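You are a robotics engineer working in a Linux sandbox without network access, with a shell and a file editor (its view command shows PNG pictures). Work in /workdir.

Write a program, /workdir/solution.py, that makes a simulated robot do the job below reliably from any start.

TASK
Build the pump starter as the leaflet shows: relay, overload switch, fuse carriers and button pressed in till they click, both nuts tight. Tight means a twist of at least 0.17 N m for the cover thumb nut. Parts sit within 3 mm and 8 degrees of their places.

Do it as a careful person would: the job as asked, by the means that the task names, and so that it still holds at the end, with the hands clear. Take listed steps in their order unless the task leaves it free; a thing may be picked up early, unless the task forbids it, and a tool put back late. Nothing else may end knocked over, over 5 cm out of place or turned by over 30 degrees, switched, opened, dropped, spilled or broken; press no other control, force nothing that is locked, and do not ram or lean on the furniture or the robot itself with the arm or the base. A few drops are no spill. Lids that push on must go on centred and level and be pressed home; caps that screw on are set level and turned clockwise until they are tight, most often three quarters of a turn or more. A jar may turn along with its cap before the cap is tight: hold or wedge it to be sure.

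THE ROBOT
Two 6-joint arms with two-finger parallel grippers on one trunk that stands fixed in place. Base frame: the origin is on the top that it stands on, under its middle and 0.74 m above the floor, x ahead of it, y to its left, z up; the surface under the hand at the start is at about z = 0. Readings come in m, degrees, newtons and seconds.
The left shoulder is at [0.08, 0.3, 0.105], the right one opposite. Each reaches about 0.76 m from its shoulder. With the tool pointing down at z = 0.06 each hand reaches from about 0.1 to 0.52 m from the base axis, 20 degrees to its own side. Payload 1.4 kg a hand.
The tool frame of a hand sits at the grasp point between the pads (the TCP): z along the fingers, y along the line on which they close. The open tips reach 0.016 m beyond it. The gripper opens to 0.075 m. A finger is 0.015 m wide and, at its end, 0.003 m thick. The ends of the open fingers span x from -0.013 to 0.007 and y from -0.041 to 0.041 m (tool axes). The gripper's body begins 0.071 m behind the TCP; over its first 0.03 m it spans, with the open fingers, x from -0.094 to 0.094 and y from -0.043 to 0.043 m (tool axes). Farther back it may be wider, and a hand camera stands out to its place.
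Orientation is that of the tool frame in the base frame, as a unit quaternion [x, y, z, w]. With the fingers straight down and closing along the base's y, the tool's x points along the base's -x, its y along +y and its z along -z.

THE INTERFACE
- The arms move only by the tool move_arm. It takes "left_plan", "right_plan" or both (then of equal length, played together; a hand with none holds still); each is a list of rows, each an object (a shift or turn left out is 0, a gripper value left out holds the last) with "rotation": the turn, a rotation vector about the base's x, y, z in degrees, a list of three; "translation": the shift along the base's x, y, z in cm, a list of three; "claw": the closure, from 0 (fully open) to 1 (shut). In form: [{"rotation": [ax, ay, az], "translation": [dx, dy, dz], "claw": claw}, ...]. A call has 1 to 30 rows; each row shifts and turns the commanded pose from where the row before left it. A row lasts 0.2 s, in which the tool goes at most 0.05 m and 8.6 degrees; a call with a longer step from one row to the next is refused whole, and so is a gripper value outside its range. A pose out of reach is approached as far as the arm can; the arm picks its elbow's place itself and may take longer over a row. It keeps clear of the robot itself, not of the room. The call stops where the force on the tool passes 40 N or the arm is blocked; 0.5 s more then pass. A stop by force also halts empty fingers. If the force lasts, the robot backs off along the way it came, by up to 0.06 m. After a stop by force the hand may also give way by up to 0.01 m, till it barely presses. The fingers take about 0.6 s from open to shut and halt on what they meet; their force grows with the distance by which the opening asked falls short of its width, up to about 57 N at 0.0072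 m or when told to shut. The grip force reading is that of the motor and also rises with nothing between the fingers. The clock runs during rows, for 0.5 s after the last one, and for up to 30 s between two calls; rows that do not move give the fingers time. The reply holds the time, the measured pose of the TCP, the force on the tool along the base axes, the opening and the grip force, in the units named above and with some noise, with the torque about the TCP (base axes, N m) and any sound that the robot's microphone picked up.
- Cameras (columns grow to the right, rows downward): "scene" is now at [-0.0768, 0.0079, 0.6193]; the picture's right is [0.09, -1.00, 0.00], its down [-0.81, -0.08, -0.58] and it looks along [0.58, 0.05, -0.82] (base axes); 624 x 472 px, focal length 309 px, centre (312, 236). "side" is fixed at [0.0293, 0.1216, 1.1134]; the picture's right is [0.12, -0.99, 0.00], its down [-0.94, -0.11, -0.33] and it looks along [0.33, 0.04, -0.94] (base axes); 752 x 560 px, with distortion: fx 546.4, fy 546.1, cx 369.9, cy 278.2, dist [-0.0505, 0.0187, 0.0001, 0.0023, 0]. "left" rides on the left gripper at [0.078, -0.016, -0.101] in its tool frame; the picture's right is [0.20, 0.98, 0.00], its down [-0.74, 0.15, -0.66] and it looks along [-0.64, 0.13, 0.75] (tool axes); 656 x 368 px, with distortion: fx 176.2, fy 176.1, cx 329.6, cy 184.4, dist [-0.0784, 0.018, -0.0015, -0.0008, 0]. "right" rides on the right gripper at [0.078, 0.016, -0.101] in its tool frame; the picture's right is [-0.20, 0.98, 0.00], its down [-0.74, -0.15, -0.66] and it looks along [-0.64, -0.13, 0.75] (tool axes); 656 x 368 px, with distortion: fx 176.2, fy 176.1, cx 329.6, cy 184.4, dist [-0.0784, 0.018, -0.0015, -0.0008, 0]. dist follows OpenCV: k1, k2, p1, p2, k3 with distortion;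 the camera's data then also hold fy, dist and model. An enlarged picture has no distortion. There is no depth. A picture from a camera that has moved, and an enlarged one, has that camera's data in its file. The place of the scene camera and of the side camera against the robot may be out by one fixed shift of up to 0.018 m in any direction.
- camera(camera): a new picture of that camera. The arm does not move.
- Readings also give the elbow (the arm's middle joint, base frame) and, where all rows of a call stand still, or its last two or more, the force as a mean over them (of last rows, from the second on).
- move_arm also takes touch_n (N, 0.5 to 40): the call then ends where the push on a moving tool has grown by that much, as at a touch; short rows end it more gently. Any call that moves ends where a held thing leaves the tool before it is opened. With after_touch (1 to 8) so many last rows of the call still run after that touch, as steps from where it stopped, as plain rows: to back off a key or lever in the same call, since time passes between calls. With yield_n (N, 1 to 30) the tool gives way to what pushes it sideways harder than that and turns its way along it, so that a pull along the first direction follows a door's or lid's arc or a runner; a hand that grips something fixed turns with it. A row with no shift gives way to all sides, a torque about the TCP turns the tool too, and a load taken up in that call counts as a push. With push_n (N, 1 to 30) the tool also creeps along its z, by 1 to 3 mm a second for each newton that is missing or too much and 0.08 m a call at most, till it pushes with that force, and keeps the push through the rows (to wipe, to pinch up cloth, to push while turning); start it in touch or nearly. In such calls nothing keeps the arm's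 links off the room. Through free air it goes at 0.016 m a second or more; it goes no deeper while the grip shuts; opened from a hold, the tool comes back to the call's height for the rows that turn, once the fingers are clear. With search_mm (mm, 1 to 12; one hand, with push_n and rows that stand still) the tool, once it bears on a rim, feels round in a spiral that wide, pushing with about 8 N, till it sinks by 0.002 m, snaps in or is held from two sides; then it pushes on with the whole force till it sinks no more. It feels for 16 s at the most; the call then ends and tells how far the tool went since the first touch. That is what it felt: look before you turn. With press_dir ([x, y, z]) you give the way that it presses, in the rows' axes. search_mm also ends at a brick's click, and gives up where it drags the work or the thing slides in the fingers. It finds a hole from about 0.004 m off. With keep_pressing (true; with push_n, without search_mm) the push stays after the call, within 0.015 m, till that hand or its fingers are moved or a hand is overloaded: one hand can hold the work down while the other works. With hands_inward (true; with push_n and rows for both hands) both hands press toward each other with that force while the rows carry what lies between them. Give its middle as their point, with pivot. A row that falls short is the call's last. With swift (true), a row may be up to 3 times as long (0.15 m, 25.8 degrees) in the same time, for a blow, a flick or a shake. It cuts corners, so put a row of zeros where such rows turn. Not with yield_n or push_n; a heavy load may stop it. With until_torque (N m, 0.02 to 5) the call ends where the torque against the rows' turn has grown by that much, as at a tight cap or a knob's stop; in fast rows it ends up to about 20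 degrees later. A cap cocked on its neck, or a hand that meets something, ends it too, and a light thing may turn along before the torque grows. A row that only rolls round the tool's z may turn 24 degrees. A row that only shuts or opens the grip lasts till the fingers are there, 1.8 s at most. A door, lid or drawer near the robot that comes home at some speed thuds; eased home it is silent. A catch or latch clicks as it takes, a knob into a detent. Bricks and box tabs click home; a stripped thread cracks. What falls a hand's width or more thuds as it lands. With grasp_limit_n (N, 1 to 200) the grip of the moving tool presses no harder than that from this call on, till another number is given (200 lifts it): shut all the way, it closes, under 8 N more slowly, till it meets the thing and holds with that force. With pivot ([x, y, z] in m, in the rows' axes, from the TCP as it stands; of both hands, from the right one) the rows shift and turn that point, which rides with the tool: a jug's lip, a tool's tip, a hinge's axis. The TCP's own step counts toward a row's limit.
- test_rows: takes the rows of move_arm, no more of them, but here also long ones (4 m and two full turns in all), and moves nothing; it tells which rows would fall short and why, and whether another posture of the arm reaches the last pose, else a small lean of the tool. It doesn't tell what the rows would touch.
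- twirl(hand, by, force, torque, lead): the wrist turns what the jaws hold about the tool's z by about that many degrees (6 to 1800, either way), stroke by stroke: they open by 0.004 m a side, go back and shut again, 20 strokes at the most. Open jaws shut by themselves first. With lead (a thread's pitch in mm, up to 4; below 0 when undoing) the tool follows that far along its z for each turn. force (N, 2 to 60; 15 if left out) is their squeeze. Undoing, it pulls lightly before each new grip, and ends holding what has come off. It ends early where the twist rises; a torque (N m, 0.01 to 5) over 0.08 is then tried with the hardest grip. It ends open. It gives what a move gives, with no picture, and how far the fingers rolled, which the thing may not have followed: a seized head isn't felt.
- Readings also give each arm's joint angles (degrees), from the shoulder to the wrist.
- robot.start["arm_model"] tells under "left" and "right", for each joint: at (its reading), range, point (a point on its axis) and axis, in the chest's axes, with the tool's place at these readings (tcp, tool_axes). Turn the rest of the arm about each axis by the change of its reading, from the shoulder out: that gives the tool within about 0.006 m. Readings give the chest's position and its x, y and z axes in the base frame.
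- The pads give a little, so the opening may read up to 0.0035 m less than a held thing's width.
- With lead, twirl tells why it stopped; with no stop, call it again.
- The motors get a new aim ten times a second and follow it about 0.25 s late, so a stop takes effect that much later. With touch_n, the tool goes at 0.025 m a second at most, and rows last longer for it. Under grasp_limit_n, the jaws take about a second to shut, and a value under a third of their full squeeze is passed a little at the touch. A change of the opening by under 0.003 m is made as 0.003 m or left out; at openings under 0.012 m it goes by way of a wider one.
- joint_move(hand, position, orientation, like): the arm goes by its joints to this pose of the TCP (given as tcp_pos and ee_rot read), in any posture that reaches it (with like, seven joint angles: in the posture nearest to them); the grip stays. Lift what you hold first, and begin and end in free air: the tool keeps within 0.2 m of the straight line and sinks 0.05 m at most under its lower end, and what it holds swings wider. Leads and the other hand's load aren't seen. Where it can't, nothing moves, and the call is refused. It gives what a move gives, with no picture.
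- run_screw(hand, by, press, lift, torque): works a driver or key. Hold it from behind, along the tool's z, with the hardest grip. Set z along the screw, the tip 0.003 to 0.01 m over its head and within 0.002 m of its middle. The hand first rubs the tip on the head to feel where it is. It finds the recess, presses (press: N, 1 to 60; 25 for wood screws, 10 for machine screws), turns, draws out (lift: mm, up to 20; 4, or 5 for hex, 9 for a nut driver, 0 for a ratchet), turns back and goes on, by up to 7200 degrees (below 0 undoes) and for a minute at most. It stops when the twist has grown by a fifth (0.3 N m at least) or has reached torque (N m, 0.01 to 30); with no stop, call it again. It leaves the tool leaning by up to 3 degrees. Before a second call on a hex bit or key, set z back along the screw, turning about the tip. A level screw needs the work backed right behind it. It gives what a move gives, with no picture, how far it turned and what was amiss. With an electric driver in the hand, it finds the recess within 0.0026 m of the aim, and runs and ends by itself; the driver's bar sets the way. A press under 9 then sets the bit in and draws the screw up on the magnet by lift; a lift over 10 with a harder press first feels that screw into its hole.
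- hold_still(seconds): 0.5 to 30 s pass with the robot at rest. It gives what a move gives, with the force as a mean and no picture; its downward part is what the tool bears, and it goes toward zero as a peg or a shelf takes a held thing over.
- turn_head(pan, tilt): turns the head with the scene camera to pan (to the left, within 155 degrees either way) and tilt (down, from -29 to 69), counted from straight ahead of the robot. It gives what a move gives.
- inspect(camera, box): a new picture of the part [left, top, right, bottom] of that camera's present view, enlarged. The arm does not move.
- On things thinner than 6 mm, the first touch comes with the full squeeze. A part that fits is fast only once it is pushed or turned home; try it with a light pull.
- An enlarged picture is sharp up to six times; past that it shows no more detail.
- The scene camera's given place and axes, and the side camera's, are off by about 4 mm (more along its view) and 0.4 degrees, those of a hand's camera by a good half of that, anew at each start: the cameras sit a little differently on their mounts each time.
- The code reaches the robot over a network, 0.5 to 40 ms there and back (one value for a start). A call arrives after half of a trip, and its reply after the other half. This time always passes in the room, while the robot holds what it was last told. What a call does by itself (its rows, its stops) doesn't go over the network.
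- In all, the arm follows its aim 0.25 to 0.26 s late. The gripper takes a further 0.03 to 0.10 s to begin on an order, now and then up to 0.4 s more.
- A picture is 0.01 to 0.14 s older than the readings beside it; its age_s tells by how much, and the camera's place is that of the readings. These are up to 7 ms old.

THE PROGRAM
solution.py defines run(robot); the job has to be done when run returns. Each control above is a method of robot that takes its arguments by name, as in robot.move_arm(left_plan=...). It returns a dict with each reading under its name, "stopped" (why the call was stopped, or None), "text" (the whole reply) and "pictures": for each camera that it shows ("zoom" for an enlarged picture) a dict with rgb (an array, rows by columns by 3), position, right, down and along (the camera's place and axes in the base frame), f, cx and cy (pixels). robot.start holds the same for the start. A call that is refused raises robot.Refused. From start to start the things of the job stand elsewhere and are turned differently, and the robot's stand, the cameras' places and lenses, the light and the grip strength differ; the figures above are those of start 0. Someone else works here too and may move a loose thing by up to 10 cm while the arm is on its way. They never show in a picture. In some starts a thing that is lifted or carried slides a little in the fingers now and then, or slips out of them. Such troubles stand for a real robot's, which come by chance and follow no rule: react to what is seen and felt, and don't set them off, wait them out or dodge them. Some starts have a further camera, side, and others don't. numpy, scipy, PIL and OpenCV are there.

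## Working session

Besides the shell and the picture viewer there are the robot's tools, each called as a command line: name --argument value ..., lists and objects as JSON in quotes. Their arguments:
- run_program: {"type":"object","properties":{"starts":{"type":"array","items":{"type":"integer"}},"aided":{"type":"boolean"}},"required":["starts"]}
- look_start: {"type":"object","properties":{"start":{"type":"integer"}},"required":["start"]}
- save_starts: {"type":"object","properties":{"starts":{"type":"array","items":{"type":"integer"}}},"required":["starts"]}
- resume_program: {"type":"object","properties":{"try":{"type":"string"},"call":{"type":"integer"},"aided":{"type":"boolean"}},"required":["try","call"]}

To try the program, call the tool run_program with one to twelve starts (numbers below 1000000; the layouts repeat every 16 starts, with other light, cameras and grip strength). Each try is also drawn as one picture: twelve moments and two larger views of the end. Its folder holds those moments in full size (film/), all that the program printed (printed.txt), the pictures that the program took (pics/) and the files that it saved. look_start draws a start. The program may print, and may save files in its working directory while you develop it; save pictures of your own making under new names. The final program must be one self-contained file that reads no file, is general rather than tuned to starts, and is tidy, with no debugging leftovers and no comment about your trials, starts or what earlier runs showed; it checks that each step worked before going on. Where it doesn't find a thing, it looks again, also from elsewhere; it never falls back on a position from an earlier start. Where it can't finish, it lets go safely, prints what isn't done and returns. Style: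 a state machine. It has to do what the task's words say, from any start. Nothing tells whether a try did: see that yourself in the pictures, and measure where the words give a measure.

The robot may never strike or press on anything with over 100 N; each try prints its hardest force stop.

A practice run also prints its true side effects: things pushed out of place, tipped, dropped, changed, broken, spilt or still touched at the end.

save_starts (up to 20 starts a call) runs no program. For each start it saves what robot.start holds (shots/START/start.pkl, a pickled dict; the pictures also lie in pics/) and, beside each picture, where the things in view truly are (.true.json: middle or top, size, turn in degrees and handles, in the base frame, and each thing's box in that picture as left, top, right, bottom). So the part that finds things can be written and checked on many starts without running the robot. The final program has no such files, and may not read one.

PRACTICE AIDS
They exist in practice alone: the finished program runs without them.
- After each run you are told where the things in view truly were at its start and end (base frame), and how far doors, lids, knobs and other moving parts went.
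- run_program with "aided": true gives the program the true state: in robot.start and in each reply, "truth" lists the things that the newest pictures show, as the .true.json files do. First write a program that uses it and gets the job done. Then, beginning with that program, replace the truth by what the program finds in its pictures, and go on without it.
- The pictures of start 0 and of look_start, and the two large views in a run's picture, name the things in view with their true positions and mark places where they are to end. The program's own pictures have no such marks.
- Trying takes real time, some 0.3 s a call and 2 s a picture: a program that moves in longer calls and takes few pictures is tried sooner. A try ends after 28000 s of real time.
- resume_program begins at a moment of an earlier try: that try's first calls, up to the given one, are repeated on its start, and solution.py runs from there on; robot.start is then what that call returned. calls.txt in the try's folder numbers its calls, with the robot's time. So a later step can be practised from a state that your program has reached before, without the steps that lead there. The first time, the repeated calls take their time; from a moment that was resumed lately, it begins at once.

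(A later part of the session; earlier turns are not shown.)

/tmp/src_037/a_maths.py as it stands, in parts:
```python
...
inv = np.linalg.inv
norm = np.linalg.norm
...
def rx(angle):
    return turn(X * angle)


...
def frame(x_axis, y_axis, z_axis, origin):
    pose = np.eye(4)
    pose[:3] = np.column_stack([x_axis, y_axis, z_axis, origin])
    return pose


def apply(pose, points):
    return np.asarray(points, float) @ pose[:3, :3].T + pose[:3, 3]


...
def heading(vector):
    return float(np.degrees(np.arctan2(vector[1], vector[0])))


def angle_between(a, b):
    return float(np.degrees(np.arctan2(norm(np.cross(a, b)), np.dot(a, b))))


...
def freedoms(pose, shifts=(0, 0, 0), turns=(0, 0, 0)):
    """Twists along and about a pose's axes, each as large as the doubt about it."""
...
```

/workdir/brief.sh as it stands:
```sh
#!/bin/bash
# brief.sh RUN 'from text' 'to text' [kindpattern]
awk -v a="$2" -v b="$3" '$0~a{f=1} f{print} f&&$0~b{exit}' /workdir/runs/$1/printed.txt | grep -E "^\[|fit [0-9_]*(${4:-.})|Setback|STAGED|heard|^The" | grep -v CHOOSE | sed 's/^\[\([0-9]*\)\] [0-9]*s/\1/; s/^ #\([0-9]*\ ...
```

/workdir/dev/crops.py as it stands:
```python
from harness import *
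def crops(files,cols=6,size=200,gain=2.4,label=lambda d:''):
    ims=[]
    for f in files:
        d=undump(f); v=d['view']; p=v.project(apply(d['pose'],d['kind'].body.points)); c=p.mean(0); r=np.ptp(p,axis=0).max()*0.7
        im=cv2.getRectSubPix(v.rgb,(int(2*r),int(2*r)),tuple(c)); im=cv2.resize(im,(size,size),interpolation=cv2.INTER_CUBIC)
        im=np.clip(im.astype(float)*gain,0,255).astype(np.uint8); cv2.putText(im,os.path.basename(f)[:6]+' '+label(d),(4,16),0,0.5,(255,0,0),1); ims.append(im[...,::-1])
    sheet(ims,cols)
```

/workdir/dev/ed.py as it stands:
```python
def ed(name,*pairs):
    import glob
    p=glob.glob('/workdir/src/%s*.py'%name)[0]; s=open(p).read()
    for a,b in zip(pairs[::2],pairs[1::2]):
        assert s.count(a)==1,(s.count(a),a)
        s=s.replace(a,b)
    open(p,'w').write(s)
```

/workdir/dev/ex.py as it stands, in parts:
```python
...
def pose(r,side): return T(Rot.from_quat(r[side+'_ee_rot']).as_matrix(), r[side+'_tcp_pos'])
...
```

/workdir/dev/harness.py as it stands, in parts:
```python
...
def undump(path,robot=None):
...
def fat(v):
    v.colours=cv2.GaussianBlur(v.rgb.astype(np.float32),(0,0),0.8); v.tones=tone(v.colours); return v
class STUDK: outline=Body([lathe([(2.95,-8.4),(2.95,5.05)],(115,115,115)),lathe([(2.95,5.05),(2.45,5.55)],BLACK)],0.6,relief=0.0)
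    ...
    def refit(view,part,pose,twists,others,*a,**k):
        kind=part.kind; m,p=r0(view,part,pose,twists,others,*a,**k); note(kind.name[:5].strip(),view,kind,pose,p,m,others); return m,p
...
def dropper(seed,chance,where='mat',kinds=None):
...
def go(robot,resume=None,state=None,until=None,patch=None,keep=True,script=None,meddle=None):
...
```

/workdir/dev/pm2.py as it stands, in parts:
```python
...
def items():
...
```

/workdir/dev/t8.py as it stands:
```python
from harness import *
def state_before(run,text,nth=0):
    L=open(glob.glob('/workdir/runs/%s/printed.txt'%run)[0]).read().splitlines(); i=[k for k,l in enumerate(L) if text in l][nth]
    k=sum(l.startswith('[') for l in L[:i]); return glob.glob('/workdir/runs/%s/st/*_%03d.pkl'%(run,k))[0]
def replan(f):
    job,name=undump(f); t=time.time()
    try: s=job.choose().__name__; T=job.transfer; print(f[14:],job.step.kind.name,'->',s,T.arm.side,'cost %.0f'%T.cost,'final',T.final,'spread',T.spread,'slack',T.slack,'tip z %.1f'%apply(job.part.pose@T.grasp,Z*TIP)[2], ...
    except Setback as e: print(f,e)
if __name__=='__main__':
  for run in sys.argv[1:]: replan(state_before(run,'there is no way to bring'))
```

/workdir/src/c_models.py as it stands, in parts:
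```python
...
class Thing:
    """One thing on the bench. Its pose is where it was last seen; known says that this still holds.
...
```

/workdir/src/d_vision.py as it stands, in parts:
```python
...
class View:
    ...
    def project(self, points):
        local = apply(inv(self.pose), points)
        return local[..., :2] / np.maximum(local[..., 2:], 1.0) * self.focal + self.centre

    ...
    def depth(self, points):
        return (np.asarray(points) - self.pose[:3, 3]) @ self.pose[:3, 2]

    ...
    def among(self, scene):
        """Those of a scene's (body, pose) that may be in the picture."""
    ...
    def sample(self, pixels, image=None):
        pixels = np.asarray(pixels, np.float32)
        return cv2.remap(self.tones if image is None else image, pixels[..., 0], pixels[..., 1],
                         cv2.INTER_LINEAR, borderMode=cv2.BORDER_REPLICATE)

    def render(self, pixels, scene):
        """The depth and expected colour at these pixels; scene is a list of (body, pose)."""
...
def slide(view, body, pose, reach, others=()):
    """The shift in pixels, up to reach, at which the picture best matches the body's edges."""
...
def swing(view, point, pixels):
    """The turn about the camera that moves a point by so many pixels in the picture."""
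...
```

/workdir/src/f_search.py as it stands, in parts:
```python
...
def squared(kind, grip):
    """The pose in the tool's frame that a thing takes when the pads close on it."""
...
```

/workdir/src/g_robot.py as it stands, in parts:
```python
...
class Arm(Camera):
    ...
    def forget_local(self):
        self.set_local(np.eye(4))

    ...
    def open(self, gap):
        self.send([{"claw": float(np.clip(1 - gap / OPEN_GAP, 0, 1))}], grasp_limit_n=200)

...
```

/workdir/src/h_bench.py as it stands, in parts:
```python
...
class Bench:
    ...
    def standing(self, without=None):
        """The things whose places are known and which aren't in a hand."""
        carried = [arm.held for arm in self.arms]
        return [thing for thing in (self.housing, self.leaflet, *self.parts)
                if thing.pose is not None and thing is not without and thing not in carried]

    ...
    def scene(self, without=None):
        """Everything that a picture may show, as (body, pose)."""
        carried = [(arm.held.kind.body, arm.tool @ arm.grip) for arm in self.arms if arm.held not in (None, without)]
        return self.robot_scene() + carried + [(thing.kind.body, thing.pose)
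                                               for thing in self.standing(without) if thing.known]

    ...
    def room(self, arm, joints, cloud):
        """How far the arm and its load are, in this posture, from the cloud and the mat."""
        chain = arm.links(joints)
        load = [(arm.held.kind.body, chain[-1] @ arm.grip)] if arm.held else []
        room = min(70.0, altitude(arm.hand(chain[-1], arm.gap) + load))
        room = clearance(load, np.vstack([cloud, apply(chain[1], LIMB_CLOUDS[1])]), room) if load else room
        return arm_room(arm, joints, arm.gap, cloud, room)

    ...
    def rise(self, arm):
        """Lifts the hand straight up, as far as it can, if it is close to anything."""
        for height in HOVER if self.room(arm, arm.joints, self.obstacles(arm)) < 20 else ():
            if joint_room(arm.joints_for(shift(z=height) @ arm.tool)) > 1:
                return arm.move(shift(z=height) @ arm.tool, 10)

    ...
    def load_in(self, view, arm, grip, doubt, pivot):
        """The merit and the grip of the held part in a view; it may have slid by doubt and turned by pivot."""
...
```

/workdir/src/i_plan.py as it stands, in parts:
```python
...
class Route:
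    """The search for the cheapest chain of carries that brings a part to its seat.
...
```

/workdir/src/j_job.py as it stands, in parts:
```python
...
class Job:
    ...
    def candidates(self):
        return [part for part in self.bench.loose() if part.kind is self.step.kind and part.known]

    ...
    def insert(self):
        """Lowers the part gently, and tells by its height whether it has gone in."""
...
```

View /tmp/a.png

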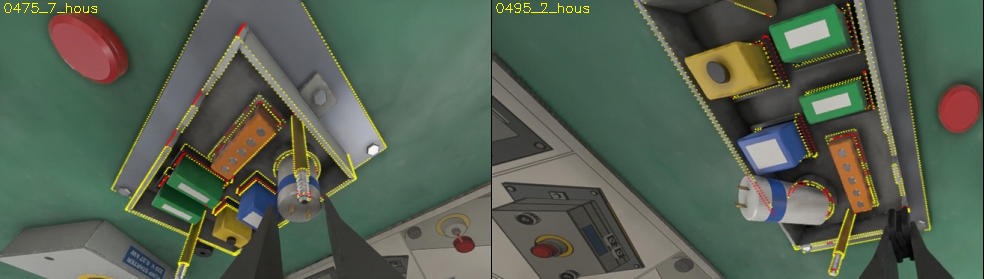

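```bash
cd /workdir/dev && python - <<'P'
from ed import ed
ed('j_','''        arm.open(transfer.width + transfer.spread)
        expected''','''        bench.rise(arm)
        arm.open(transfer.width + transfer.spread)
        expected''')
P
cd ..; ./brief.sh 042_start108 "APPROACH button" "doesn.t go" butto; echo; W=60 ./brief.sh 042_start107 "The thumb nut is in place" "XXX" "thumb" | sed 's/TIGHTEN thumb nut/T/g' | cut -c1-3500
```

```text
723 APPROACH button right c9 F tilt 12;(0727_6 butto 0.87);727 GRIP button ;(0733_7 butto 0.77);(0733_8 butto 0.81);733 PRESENT button right c8 F tilt 11; STAGED DROP button [ 524. -236. 225.] [ 39. 148. 225.];#735 heard: thud;Setback: the right arm was stopped: the held thing left the tool;736 RECOVER button ;The button has slipped out of the fingers.;740 APPROACH button right c34 nf tilt 114;(0745_9 butto 0.89);745 APPROACH button right c34 nf tilt 66;(0749_0 butto 0.90);749 GRIP button ;(0755_1 butto 0.78);(0755_2 butto 0.79);755 SET_DOWN button right c32 nf tilt 66;(0758_3 butto 0.90);(0758_4 butto 0.90);(0763_5 butto 0.91);763 APPROACH button right c23 nf tilt 46;(0767_6 butto 0.92);767 GRIP button ;(0772_7 butto 0.82);(0772_8 butto 0.82);772 SET_DOWN button right c18 nf tilt 46;(0775_9 butto 0.84);(0775_0 butto 0.86);(0780_1 butto 0.91);780 APPROACH button right c9 F tilt 12;(0784_2 butto 0.91);784 GRIP button ;(0790_3 butto 0.92);(0790_4 butto 0.92);790 PRESENT button right c8 F tilt 12;(0793_6 butto 0.93);(0793_7 butto 0.93);795 AIM button [-0.49 0.18 14.45 -0.09 0.23 -0.1 ];(0797_9 butto 0.90);(0797_0 butto 0.91);797 INSERT button ;803 RETRY button [ 1.08 -1.31 7.68 -1.47 -1.43 0.2 ];804 AIM button [ 0.88 -1.81 12.73 -0.02 0.03 0.03];(0806_2 butto 0.90);(0806_3 butto 0.90);806 INSERT button ;809 RETRY button [ 0.82 0.68 8.2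 -1.12 -1.09 0.13];810 AIM button [ 1.45 1.11 13.18 -0.14 -0.08 0.18];(0812_5 butto 0.90);(0812_6 butto 0.90);812 INSERT button ;815 RETRY button [ 0.47 -1.87 8.54 -0.69 -0.73 -0.18];816 AIM button [-0.19 -1.44 12.44 -0.19 -0.22 -0.2 ];(0818_8 butto 0.91);(0818_9 butto 0.90);818 INSERT button ;823 RETRY button [-0.4 1.61 7.63 -1.05 -1.12 0.31];824 AIM button [-2.06 3.36 15.32 -0.34 -0.36 0.26];(0826_1 butto 0.90);(0826_2 butto 0.90);826 INSERT button ;828 RETRY button [ 1.92 -0.75 8.94 -0.66 -0.68 0.02];829 AIM button [ 1.22 -0.54 12.55 -0.09 -0.11 0.04];(0831_4 butto 0.91);(0831_5 butto 0.90);831 INSERT button ;834 RETRY button [-0.96 -0.7 8.58 -0.89 -0.87 0.25];835 AIM button [-1.83 -1.68 12.93 -0.11 -0.05 0.18];(0837_7 butto 0.91);(0837_8 butto 0.90);837 INSERT button ;840 RETRY button [-0.1 0.58 8.56 -0.18 -0.25 0.09];841 AIM button [ 0.05 0.47 15.28 -0.21 -0.28 0.09];(0843_0 butto 0.91);(0843_1 butto 0.91);843 INSERT button ;846 RETRY button [ 0.15 -3.22 8.6 -0.44 -0.4 0.12];847 AIM button [-1.52 -2.71 11.95 0.18 0.35 0.08];(0849_3 butto 0.92);(0849_4 butto 0.92);849 INSERT button ;855 RETRY button [ 0.69 1.92 7.62 -1.29 -1.3 -0.02];856 AIM button [ 0.01 2.4 11.85 -0.01 0.07 -0.09];(0858_6 butto 0.92);(0858_7 butto 0.92);858 INSERT button ;862 RETRY button [ 2.83 0.69 8.56 -0.68 -0.73 0.18];863 AIM button [ 2.03 2.49 14.99 -0.28 -0.36 0.23];(0865_9 butto 0.91);(0865_0 butto 0.91);865 INSERT button ;872 RETRY button [-2.88 -1.13 8.93 -0.3 -0.84 0.03];Setback: the button doesn't go into its seat;

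The thumb nut is in place.;655 APPROACH thumb nut right c32 nf tilt 102;(0660_3 thumb 0.77);660 GRIP thumb nut ;(0666_4 thumb 0.88);(0666_5 thumb 0.88);666 SET_DOWN thumb nut right c31 nf tilt 104; STAGED DROP thumb nut [ 511. -141. 76.] [-73. 133. 76.];Setback: the right arm was stopped: the held thing left the ;669 RECOVER thumb nut ;The thumb nut has slipped out of the fingers.;673 APPROACH thumb nut right c12 F tilt 12;(0678_6 thumb 0.59);678 GRIP thumb nut ;(0687_7 thumb 0.57);(0687_8 thumb 0.22);(0687_9 thumb 0.24);(0687_0 thumb 0.22);(0687_1 thumb 0.35);(0687_2 thumb 0.22);687 PRESENT thumb nut right c9 F tilt 7;(0690_4 thumb 0.54);(0690_5 thumb 0.54);(0690_6 thumb 0.27);(0690_7 thumb 0.17);(0690_8 thumb 0.33);(0690_9 thumb 0.17);690 AIM thumb nut [ 5.18 0.06 51.7 0.12 0.32 0.09];(0693_1 thumb 0.55);(0693_2 thumb 0.12);(0693_3 thumb 0.33);(0693_4 thumb 0.13);(0693_5 thumb 0.33);(0693_6 thumb 0.13);693 THREAD thumb nut [-0.47 3.11 31.1 -0.32 -0.11 -0.02];698 RETRY thumb nut [ 1.84 -0.02 12.04 0.32 -0.98 -0.27];699 AIM thumb nut [ 2.75 -0.94 20.39 -0.11 0.36 -0.13];(0702_8 thumb 0.55);(0702_9 thumb 0.12);(0702_0 thumb 0.28);(0702_1 thumb 0.12);(0702_2 thumb 0.34);(0702_3 thumb 0.12);702 THREAD thumb nut [ 1.62 0.96 26.95 -0.08 0.24 0.03];708 RETRY thumb nut [ 0.82 0.95 11.94 0.31 -1.12 0.15];709 AIM thumb nut [ 0.36 1.23 19.21 -0.1 -0.01 0.14];(0712_5 thumb 0.55);(0712_6 thumb 0.13);(0712_7 thumb 0.28);(0712_8 thumb 0.14);(0712_9 thumb 0.34);(0712_0 thumb 0.13);712 THREAD thumb nut [ 2.07 1.2 27.24 0.24 0.3 -0.24];715 RETRY thumb nut [ 2.18 1.34 11.85 0.48 -1.17 -0.19];716 AIM thumb nut [ 0.78 2.52 19.29 -0.07 0.25 0.14];(0719_2 thumb 0.55);(0719_3 thumb 0.13);(0719_4 thumb 0.29);(0719_5 thumb 0.13);(0719_6 thumb 0.33);(0719_7 thumb 0.13);719 THREAD thumb nut [ 3.37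 -0.02 28.1 0.1 -0.07 -0.4 ];724 T [0. 0. 6.];(0726_8 thumb 0.21);731 T [0. 0. 5.5];738 T [0. 0. 5.];745 T [0. 0. 4.5];(0747_9 thumb 0.21);752 T [0. 0. 4.];758 T [0. 0. 3.5];764 T [0. 0. 3.];(0766_0 thumb 0.15);770 T [0. 0. 2.5];775 T [0. 0. 2.];780 T [0. 0. 1.51];(0782_1 thumb 0.22);786 T [0. 0. 1.];792 T [0. 0. 0.51];798 T [0. 0. 0.01];(0800_2 thumb 0.33);806 T [0. 0. 0.];812 T [0. 0. 0.];818 T [0. 0. 0.];(0820_3 thumb 0.25);825 T [0. 0. 0.];831 T [0. 0. 0.];837 T [0. 0. 0.];(0839_4 thumb 0.23);844 T [0. 0. 0.];851 T [0. 0. 0.];857 T [0. 0. 0.];(0859_5 thumb 0.24);864 T [0. 0. 0.];870 T [0. 0. 0.];876 T [0. 0. 0.];(0878_6 thumb 0.56);883 T [ 0.62 -0.63 0. ];884 GIVE_UP thumb nut ;884 LET_GO [] ;884 FINISH [] ;
```

```bash
cd /workdir; ./brief.sh 042_start102 "The thumb nut is in place" "no way" "thumb"; cd dev;  export OMP_NUM_THREADS=1 OPENBLAS_NUM_THREADS=1; cat > t27.py <<'P'
from t8 import *
f=state_before(sys.argv[1],'there is no way to bring'); job,name=undump(f); b=job.bench
part=job.candidates()[0]; print(part.pose.round(2), len(job.shunned))
for t in b.standing(): print(t.kind.name,t.pose[:3,3].round(),end='; ')
print()
for a in b.arms: a.forget_local()
R=Route(b,job.step,part,None,job.shunned,0.0)
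R.add(part.pose[None], np.zeros(1), PICK_LIFT)
rows=[]
for h in np.flatnonzero(np.isfinite(R.pick[0])):
    a,g,w,poor=R.holds[h]; tool=part.pose@g
    rows.append((R.room(a,tool,w+9,32),R.room(a,tool,w+9,0),a.side,angle_between(tool[:3,2],-Z).round(),R.pick[0,h].round(1)))
print(len(rows)); 
for r in sorted(rows)[::-1][:8]: print(r)
P
python t27.py 042_start102
```

```text
The thumb nut is in place.;792 APPROACH thumb nut left c9 F tilt 0;(0796_4 thumb 0.71);796 GRIP thumb nut ;(0801_5 thumb 0.71);(0801_6 thumb 0.08);(0801_7 thumb 0.71);(0801_8 thumb 0.71);(0801_9 thumb 0.69);(0801_0 thumb 0.07);801 PRESENT thumb nut left c10 F tilt 3; STAGED DROP thumb nut [376. 205. 134.] [ -0. 106. 134.];Setback: the left arm was stopped: the held thing left the tool;804 RECOVER thumb nut ;The thumb nut has slipped out of the fingers.;808 APPROACH thumb nut left c10 F tilt 12;(0813_1 thumb 0.84);Setback: there is no way to bring the thumb nut to its place;
[[  1.     0.04  -0.   420.98]
 [  0.04  -1.    -0.   192.9 ]
 [ -0.     0.    -1.     8.5 ]
 [  0.     0.     0.     1.  ]] 1
housing [270. 204.   0.]; leaflet [481. 248.   1.]; terminal block [253. 235.  23.]; relay [296. 202.  31.]; overload switch [297. 160.  29.]; fuse carrier [247. 155.  27.]; fuse carrier [247. 185.  27.]; capacitor [295. 248.  40.]; grommet [219. 217.  30.]; grommet [218. 251.  30.]; cover [270. 204.  60.]; thumb nut [270. 270.  88.]; thumb nut [421. 193.   8.]; button [ 214. -178.    9.]; Traceback (most recent call last):
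  File "/workdir/dev/t27.py", line 12, in <module>
    rows.append((R.room(a,tool,w+9,32),R.room(a,tool,w+9,0),a.side,angle_between(tool[:3,2],-Z).round(),R.pick[0,h].round(1)))
                                                                   ^^^^^^^^^^^^^^^^^^^^^^^^^^^^^^^^^^
AttributeError: 'float' object has no attribute 'round'
```

```bash
cd /workdir/dev; export OMP_NUM_THREADS=1 OPENBLAS_NUM_THREADS=1; python - <<'P'
from crops import *
F=lambda r,ns,k:['/workdir/runs/%s/fits/%s_%s.pkl'%(r,n,k) for n in ns]
fs=F('042_start108',['0727_6','0733_8','0745_9','0749_0','0755_2','0763_5','0767_6','0772_8','0775_0','0780_1','0784_2','0790_4'],'butto')+F('042_start107',['0660_3','0666_5','0678_6','0687_7'],'thumb')+F('042_start102',['0796_4','0813_1'],'thumb')
crops(fs,gain=1.5,size=190,label=lambda d:'z%.1f %.2f'%(d['pose'][2,2],d['merit']))
P
```

```text
(no output)
```

View /tmp/a.png

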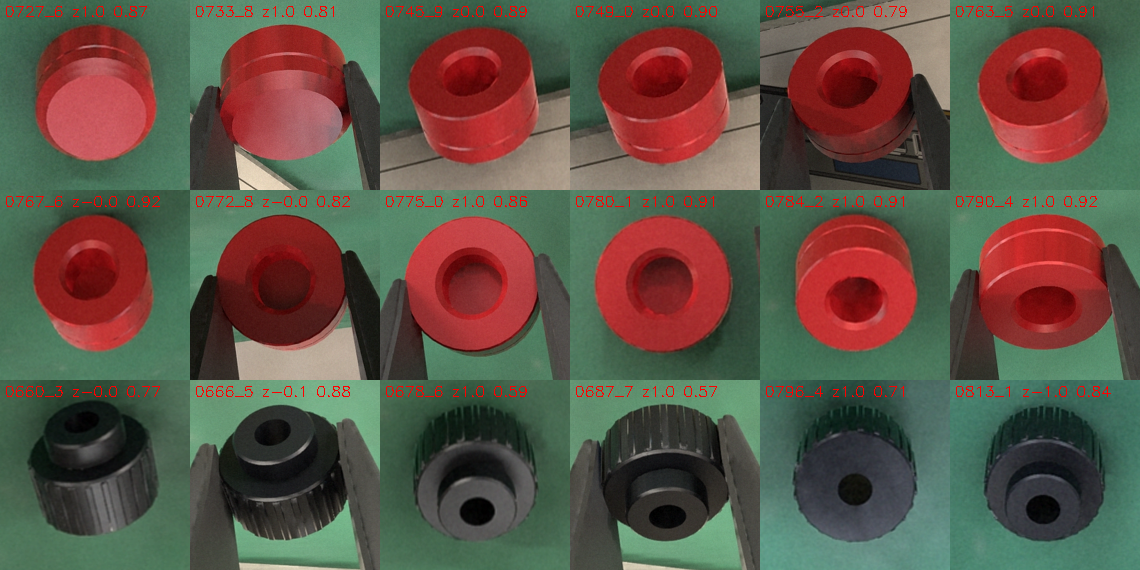

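```bash
cd /workdir/dev; export OMP_NUM_THREADS=1 OPENBLAS_NUM_THREADS=1; cat > t28.py <<'P'
from harness import *
def socket(view,pose,others):
    sight=apply(inv(pose),view.pose[:3,3]); side=np.sign(sight[2])
    angles=np.radians(np.arange(0,360,15)); out=np.c_[np.cos(angles),np.sin(angles),0*angles]
    pts=out[:,None]*np.arange(4,8.6,0.25)[:,None]+Z*8*side
    px=view.project(apply(pose,pts)); L=view.sample(px)[...,0]
    hid=np.isfinite(view.render(px.reshape(-1,2),others)[0]).reshape(L.shape).any(1)
    bend=np.abs(L[:,8:]-2*L[:,4:-4]+L[:,:-8]).max(1)
    return side, abs(sight[2]-8*side)/norm(sight), np.median(bend), hid.mean()
R=[]
for f in sorted(glob.glob('/workdir/runs/04[0-2]_start*/fits/*butto.pkl')):
    d=undump(f)
    if d['merit']<0.6 or not any(a[3] is BUTTON for a in d['arms']): continue
    v=fat(d['view']); s=socket(v,d['pose'],d['others']); R.append((f[14:27].strip('/'),os.path.basename(f)[:4],*s))
last=None
for r in R:
    if r[0]!=last: print('\n'+r[0],end=': '); last=r[0]; seen=set()
    key=(r[2],round(r[3],1),round(r[4],1))
    if key not in seen: print('%s %+d f%.2f b%.3f'%r[1:5],end=' | '); seen.add(key)
P
python t28.py
```

```text
040_start53/f: 0738 +1 f0.61 b0.011 | 
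040_start60/f: 0631 +1 f0.63 b0.038 | 
040_start61/f: 0871 +1 f0.84 b0.110 | 0888 +1 f0.63 b0.072 | 
040_start62/f: 0804 +1 f0.64 b0.048 | 0807 +1 f0.64 b0.054 | 
040_start63/f: 1191 +1 f0.74 b0.079 | 
040_start64/f: 0695 +1 f0.46 b0.026 | 
040_start65/f: 0726 +1 f0.64 b0.043 | 0746 +1 f0.64 b0.052 | 0751 +1 f0.65 b0.058 | 
040_start66/f: 0738 +1 f0.62 b0.037 | 
041_start35/f: 0660 +1 f0.62 b0.094 | 0666 +1 f0.64 b0.035 | 
041_start52/f: 0813 +1 f0.85 b0.057 | 0830 +1 f0.63 b0.045 | 0833 +1 f0.64 b0.056 | 
041_start58/f: 0825 +1 f0.63 b0.032 | 
041_start63/f: 0950 +1 f0.74 b0.094 | 
041_start67/f: 0666 +1 f0.63 b0.063 | 0669 +1 f0.63 b0.038 | 
042_start103: 0873 +1 f0.85 b0.031 | 0890 +1 f0.63 b0.022 | 
042_start105: 0948 +1 f0.63 b0.021 | 
042_start108: 0733 +1 f0.63 b0.040 | 0755 +1 f0.78 b0.497 | 0758 +1 f0.78 b0.450 | 0772 +1 f0.92 b0.233 | 0775 +1 f0.94 b0.316 | 0775 +1 f0.92 b0.363 | 0790 +1 f0.61 b0.232 | 0797 +1 f0.62 b0.254 | 0879 +1 f0.61 b0.433 | 0961 +1 f0.61 b0.729 | 1085 +1 f0.61 b0.756 | 
042_start56/f: 0852 +1 f0.62 b0.039 | 
042_start61/f: 0918 +1 f0.84 b0.105 | 0935 +1 f0.62 b0.049 | 0938 +1 f0.63 b0.079 | 
042_start65/f: 0859 +1 f0.64 b0.043 | 
```

```bash
cd /workdir/dev; export OMP_NUM_THREADS=1 OPENBLAS_NUM_THREADS=1; cat > t29.py <<'P'
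from harness import *
import collections
class A: pass
def both(d):
    v=fat(d['view']); side,tool,gap,kind,grip=next(a for a in d['arms'] if a[3] is d['kind'])
    others=v.among(d['others']+[(PALMS[side],tool)]+[(k.body,p) for k,p in d['things']]); part=Thing(kind); out=[]
    for g in (inv(tool)@d['pose'],inv(tool)@d['pose']@rx(180)):
        pose=tool@g
        px=slide(v,kind.outline,pose,int(12*v.focal[0]/v.depth(pose[:3,3])),others)[0]
        pose=tool@squared(kind,inv(tool)@swing(v,pose[:3,3],px)@pose)
        pads=frame(*tool[:3,:3].T,apply(pose,Z*kind.handle[1]))
        out.append(refit(v,part,pose,freedoms(pads,(4,.4,4),(.4,8,.4)),others,4)[0])
    return out
for name in ('thumb','capac'):
  for run in sorted(glob.glob('/workdir/runs/042_start*')):
    best={}
    for f in sorted(glob.glob(run+'/fits/*%s.pkl'%name)):
        best.setdefault(os.path.basename(f)[:4],f)
    res=[]
    for n,f in best.items():
        d=undump(f)
        if any(a[3] is d['kind'] for a in d['arms']) and d['merit']>0.4: res.append('%.0f/%.0f'%tuple(100*np.array(both(d))))
    print(name,run[-3:],' '.join(res[:22]))
P
timeout 570 python t29.py
```

```text
thumb 102 77/87 82/85 7/89 9/88
thumb 103 77/58 62/50 69/56 65/52 66/52 71/50
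thumb 105 86/20 70/28 69/28 70/30 85/42 71/75 81/64 70/55 75/60
thumb 107 82/66 83/66 80/58 78/57 88/56 54/80 55/83 55/84
thumb 108 75/51 84/64 84/63 85/14 72/37 74/31
thumb t56 83/65 87/18 79/30 89/28 60/13 77/40 77/42 60/68 77/79 6/81
thumb t61 84/66 70/58 73/54 73/53 93/44 94/45 7/67 75/77 75/87 78/86 76/85
thumb t65 72/87 75/87 6/84 7/84 8/89 8/91 75/89 82/65 79/56 79/61
capac 102 92/46 93/46 92/22
capac 103 84/42 90/45 90/22
capac 105 89/43 83/44 87/46
capac 107 87/45 85/47 87/28
capac 108 88/45 91/44 88/24
capac t56 91/43 91/48 89/45
capac t61 89/52 89/54 86/45
capac t65 90/48 89/50 87/26
```

```bash
cd /workdir/dev; export OMP_NUM_THREADS=1 OPENBLAS_NUM_THREADS=1; cat > t30.py <<'P'
from crops import *
exec(open('t29.py').read().split('for name in')[0])
sel=[]
for run in ('102','105','56','61','65'):
    best={}
    for f in sorted(glob.glob('/workdir/runs/042_start%s/fits/*thumb.pkl'%run)): best.setdefault(os.path.basename(f)[:4],f)
    for n,f in best.items():
        d=undump(f)
        if any(a[3] is d['kind'] for a in d['arms']) and d['merit']>0.4:
            a,b=both(d)
            if b>d['merit']+0.02: sel.append((f,run,d['merit'],a,b))
it=iter(sel)
def lab(d):
    s=next(it); return '%s z%.0f %.0f/%.0f'%(s[1],d['pose'][2,2],100*s[2],100*s[4])
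crops([s[0] for s in sel][:18],gain=1.8,size=190,label=lab)
P
timeout 570 python t30.py
```

```text
(no output)
```

View /tmp/a.png

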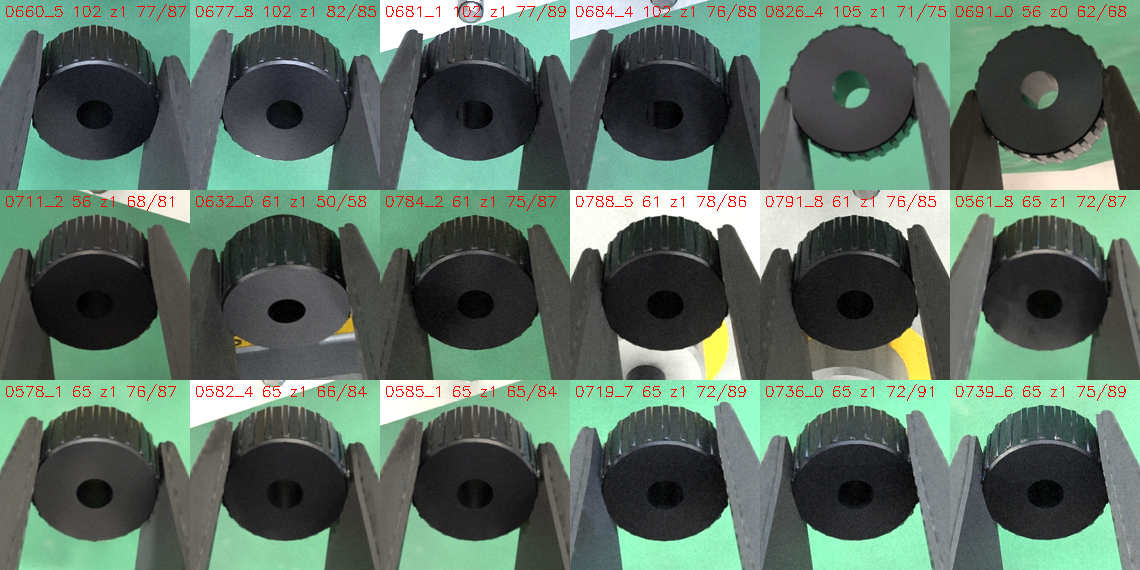

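```bash
cd /workdir/dev; export OMP_NUM_THREADS=1 OPENBLAS_NUM_THREADS=1; cat > t28.py <<'P'
from harness import *
def socket(view,kind,pose):
    sight=apply(inv(pose),view.pose[:3,3]); side=np.sign(sight[2])
    angles=np.radians(np.arange(0,360,15)); out=np.c_[np.cos(angles),np.sin(angles),0*angles]
    pts=out[:,None]*np.arange(4.5,10.1,0.25)[:,None]+Z*kind.half[2]*side
    px=view.project(apply(pose,pts)); L=cv2.blur(view.sample(px)[...,0],(3,1))
    bend=np.abs(L[:,8:]-2*L[:,4:-4]+L[:,:-8]).max(1)
    return side, abs(sight[2]-8*side)/norm(sight), np.median(bend)
for name in ('thumb','butto'):
  for run in sorted(glob.glob('/workdir/runs/04[0-2]_start*')):
    best={}
    for f in sorted(glob.glob(run+'/fits/*%s.pkl'%name)):
        d=undump(f); n=os.path.basename(f)[:4]
        if any(a[3] is d['kind'] for a in d['arms']) and d['merit']>max(0.5,best.get(n,{'merit':0})['merit']): best[n]=d
    res=[]
    for n,d in best.items():
        s,f,b=socket(fat(d['view']),d['kind'],d['pose'])
        if f>0.45: res.append((b,'%s%.0f'%('' if s>0 else 'F',100*b)+('@'+n if b>0.13 or s<0 else '')))
    if res: print(name[0],run[14:],'n',len(res),' '.join(r[1] for r in sorted(res)[::-1][:6]))
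P
timeout 570 python t28.py
```

```text
t 040_start53 n 3 4 3 3
t 040_start60 n 6 5 4 3 3 2 2
t 040_start61 n 11 F89@0703 F70@0700 10 10 9 8
t 040_start62 n 6 7 5 5 5 4 3
t 040_start63 n 11 F79@1043 F64@1040 11 9 8 8
t 040_start64 n 3 4 3 3
t 040_start65 n 6 7 7 6 4 4 4
t 040_start66 n 6 4 4 4 4 3 2
t 041_start35 n 6 10 9 9 9 5 4
t 041_start52 n 8 9 8 8 7 6 6
t 041_start56 n 5 F94@0642 4 3 3 2
t 041_start58 n 8 F68@0683 4 3 3 3 3
t 041_start63 n 7 10 9 8 8 7 7
t 041_start67 n 6 7 7 7 5 4 3
t 042_start102 n 5 10 9 9 7 5
t 042_start103 n 7 3 3 3 2 2 2
t 042_start105 n 9 6 3 3 3 3 2
t 042_start107 n 11 81@0719 80@0702 79@0690 77@0712 73@0693 F73@0666
t 042_start108 n 6 6 6 5 4 4 3
t 042_start56 n 12 F91@0650 6 6 5 5 4
t 042_start61 n 11 F87@0750 F66@0747 9 9 9 8
t 042_start65 n 10 11 10 10 8 7 5
b 040_start53 n 3 3 2 1
b 040_start60 n 3 3 3 3
b 040_start61 n 4 8 5 5 5
b 040_start62 n 3 4 4 4
b 040_start63 n 4 6 6 6 6
b 040_start64 n 2 3 2
b 040_start65 n 4 4 4 3 2
b 040_start66 n 4 3 3 3 3
b 041_start35 n 4 8 5 4 3
b 041_start52 n 4 5 4 4 4
b 041_start58 n 3 3 2 2
b 041_start63 n 4 7 7 6 6
b 041_start67 n 3 5 3 3
b 042_start103 n 4 2 2 1 1
b 042_start105 n 4 2 2 2 2
b 042_start108 n 50 83@1046 83@1085 82@1064 82@1073 81@1050 81@1091
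b 042_start56 n 4 3 3 2 2
b 042_start61 n 4 7 6 6 4
b 042_start65 n 4 3 3 2 2
```

```bash
cd /workdir/dev; export OMP_NUM_THREADS=1 OPENBLAS_NUM_THREADS=1; python - <<'P'
from ed import ed
ed('f_',
'''def is_inverted(view, kind, pose, others):
    """Whether a dark thing, held clear of its shadow, has the outline of this pose turned end for end."""
    pixels''','''def has_inverted_outline(view, kind, pose, others):
    """Whether a dark thing, held clear of its shadow, has the outline of this pose turned end for end."""
    pixels''',
'''def on_mat(pose, doubt=8.0):''','''def shows_wrong_end(view, kind, pose):
    """Whether a round thing, which is plain on top and stepped at its foot, shows the end that it shouldn't."""
    sight = apply(inv(pose), view.pose[:3, 3])
    rings = fan(np.arange(0, 360, 15))[:, None] * np.arange(4.5, 10.1, 0.25)[:, None]
    light = view.sample(view.project(apply(pose, rings + Z * np.sign(sight[2]) * kind.half[2])))[..., 0]
    light = cv2.blur(light, (3, 1))
    plain = np.median(np.abs(light[:, 8:] - 2 * light[:, 4:-4] + light[:, :-8]).max(1)) < 0.17
    return abs(sight[2]) > 0.52 * norm(sight) and plain == (sight[2] < 0)


def is_inverted(view, kind, pose, others):
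    """Whether a held thing whose ends have much the same shape is end for end from this pose."""
    if kind is GROMMET:
        return has_inverted_outline(view, kind, pose, others)
    return kind in (NUT, BUTTON) and shows_wrong_end(view, kind, pose)


def on_mat(pose, doubt=8.0):''')
ed('h_',
'''        before, after = (view.project''','''        if not arm.held.belief and merit > 0.45 and is_inverted(view, kind, arm.tool @ grip, others):
            merit, grip = self.load_in(view, arm, grip @ rx(180), 6, 1.0)
        before, after = (view.project''',
'''        if (kind is GROMMET and merit > SURE and not arm.held.belief
                and is_inverted(view, kind, arm.tool @ grip, view.among(self.scene(arm.held)))):
            arm.grip = grip @ rx(180)
''','',
'''        merit, grip = self.load_in(view, arm, arm.grip, 3,''','''        others = view.among(self.scene(arm.held))
        merit, grip = self.load_in(view, arm, arm.grip, 3,''',
"pose, reach, view.among(self.scene(arm.held)))[0]","pose, reach, others)[0]",
'''        angles = np.radians(heading(view.pose[:3, 3] - middle) + np.linspace(-75, 75, 15))
        outward = np.c_[np.cos(angles), np.sin(angles), 0 * angles]
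''','''        outward = fan(heading(view.pose[:3, 3] - middle) + np.linspace(-75, 75, 15))
''')
ed('i_',
'''* 90) for up in ups]
''','''* 90) for up in ups]
        rests += kind.rests[2:3] if up[2] < -0.5 else []
''')
P
cat ../src/a_maths.py
```

```text
"""Assembles the pump starter of the leaflet with two arms and their cameras.

Lengths are in millimetres and angles in degrees; a pose is a 4 x 4 matrix. Every thing is known
by a model made of convex solids, whose edges are fitted to the pictures. The arms' readings are
corrected by what the hand cameras see, and each part is measured in the fingers before it is set
in. The class Job at the end is the state machine that goes through the leaflet.
"""
import functools
import itertools

import cv2
import numpy as np
from scipy.optimize import least_squares
from scipy.sparse.csgraph import dijkstra
from scipy.spatial import ConvexHull, cKDTree
from scipy.spatial.transform import Rotation

# --------------------------------------------------------------------------------------------
# Poses
# --------------------------------------------------------------------------------------------

X, Y, Z = np.eye(3)
inv = np.linalg.inv
norm = np.linalg.norm


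def shift(x=0.0, y=0.0, z=0.0):
    pose = np.eye(4)
    pose[:3, 3] = x, y, z
    return pose


def turn(vector):
    """The pose of a turn by a rotation vector in degrees."""
    pose = np.eye(4)
    pose[:3, :3] = cv2.Rodrigues(np.radians(np.asarray(vector, float)))[0]
    return pose


def rx(angle):
    return turn(X * angle)


def ry(angle):
    return turn(Y * angle)


def rz(angle):
    return turn(Z * angle)


def frame(x_axis, y_axis, z_axis, origin):
    pose = np.eye(4)
    pose[:3] = np.column_stack([x_axis, y_axis, z_axis, origin])
    return pose


def apply(pose, points):
    return np.asarray(points, float) @ pose[:3, :3].T + pose[:3, 3]


def turn_between(start, goal):
    """The rotation vector that takes one pose's axes to the other's."""
    return np.degrees(Rotation.from_matrix(goal[:3, :3] @ start[:3, :3].T).as_rotvec())


def blend(start, goal, share):
    pose = turn(turn_between(start, goal) * share) @ start
    pose[:3, 3] = start[:3, 3] + share * (goal[:3, 3] - start[:3, 3])
    return pose


def heading(vector):
    return float(np.degrees(np.arctan2(vector[1], vector[0])))


def angle_between(a, b):
    return float(np.degrees(np.arctan2(norm(np.cross(a, b)), np.dot(a, b))))


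def aligned(pose, vector, goal):
    """The pose turned about its origin by the least turn that takes a vector to the goal."""
    axis = np.cross(vector, goal)
    turned = turn(axis / (norm(axis) + 1e-12) * angle_between(vector, goal)) @ pose
    turned[:3, 3] = pose[:3, 3]
    return turned


def freedoms(pose, shifts=(0, 0, 0), turns=(0, 0, 0)):
    """Twists along and about a pose's axes, each as large as the doubt about it."""
    twists = [np.r_[0, 0, 0, pose[:3, i] * size] for i, size in enumerate(shifts) if size]
    for i, size in enumerate(turns):
        if size:
            axis = pose[:3, i] * np.radians(size)
            twists.append(np.r_[axis, np.cross(pose[:3, 3], axis)])
    return twists


def screw(twist):
    """The pose that a twist (radians, mm) leads to."""
    angle = norm(twist[:3])
    pose = turn(np.degrees(twist[:3]))
    pose[:3, 3] = twist[3:]
    if angle > 1e-9:
        once = np.cross(twist[:3], twist[3:])
        pose[:3, 3] += (1 - np.cos(angle)) / angle ** 2 * once
        pose[:3, 3] += (angle - np.sin(angle)) / angle ** 3 * np.cross(twist[:3], once)
    return pose
```

```bash
cd /workdir/dev; export OMP_NUM_THREADS=1 OPENBLAS_NUM_THREADS=1; python - <<'P'
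from ed import ed
ed('a_','''def angle_between(a, b):''','''def fan(headings):
    """Level unit vectors with these headings."""
    angles = np.radians(headings)
    return np.c_[np.cos(angles), np.sin(angles), 0 * angles]


def angle_between(a, b):''')
P
cat > t31.py <<'P'
from t8 import *
for f in ('042_start108/fits/0790_4_butto','042_start108/fits/0733_8_butto','042_start107/fits/0687_7_thumb','042_start107/fits/0666_5_thumb','042_start102/fits/0660_5_thumb'):
    d=undump('/workdir/runs/%s.pkl'%f); print(f,is_inverted(fat(d['view']),d['kind'],d['pose'],d['others']))
replan(state_before('042_start102','there is no way to bring'))
P
python t31.py; cd ..; cat > solution.py <<'P'
import sys; sys.path.insert(0,'/workdir/dev')
from harness import *
def meddler(robot):
    n=int(os.getcwd().split('start')[-1])
    if n>108: return dropper(n,1.0,kinds=(GROMMET,NUT,BUTTON,TERMINAL))
    return dropper(n,0.55)
def run(robot): go(robot,meddle=meddler(robot))
P
```

```text
042_start108/fits/0790_4_butto True
042_start108/fits/0733_8_butto False
042_start107/fits/0687_7_thumb True
042_start107/fits/0666_5_thumb False
042_start102/fits/0660_5_thumb False
042_start102/st/0813_236.pkl thumb nut -> approach left cost 46 final False spread 16.0 slack 0.0 tip z 6.7 16s
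```

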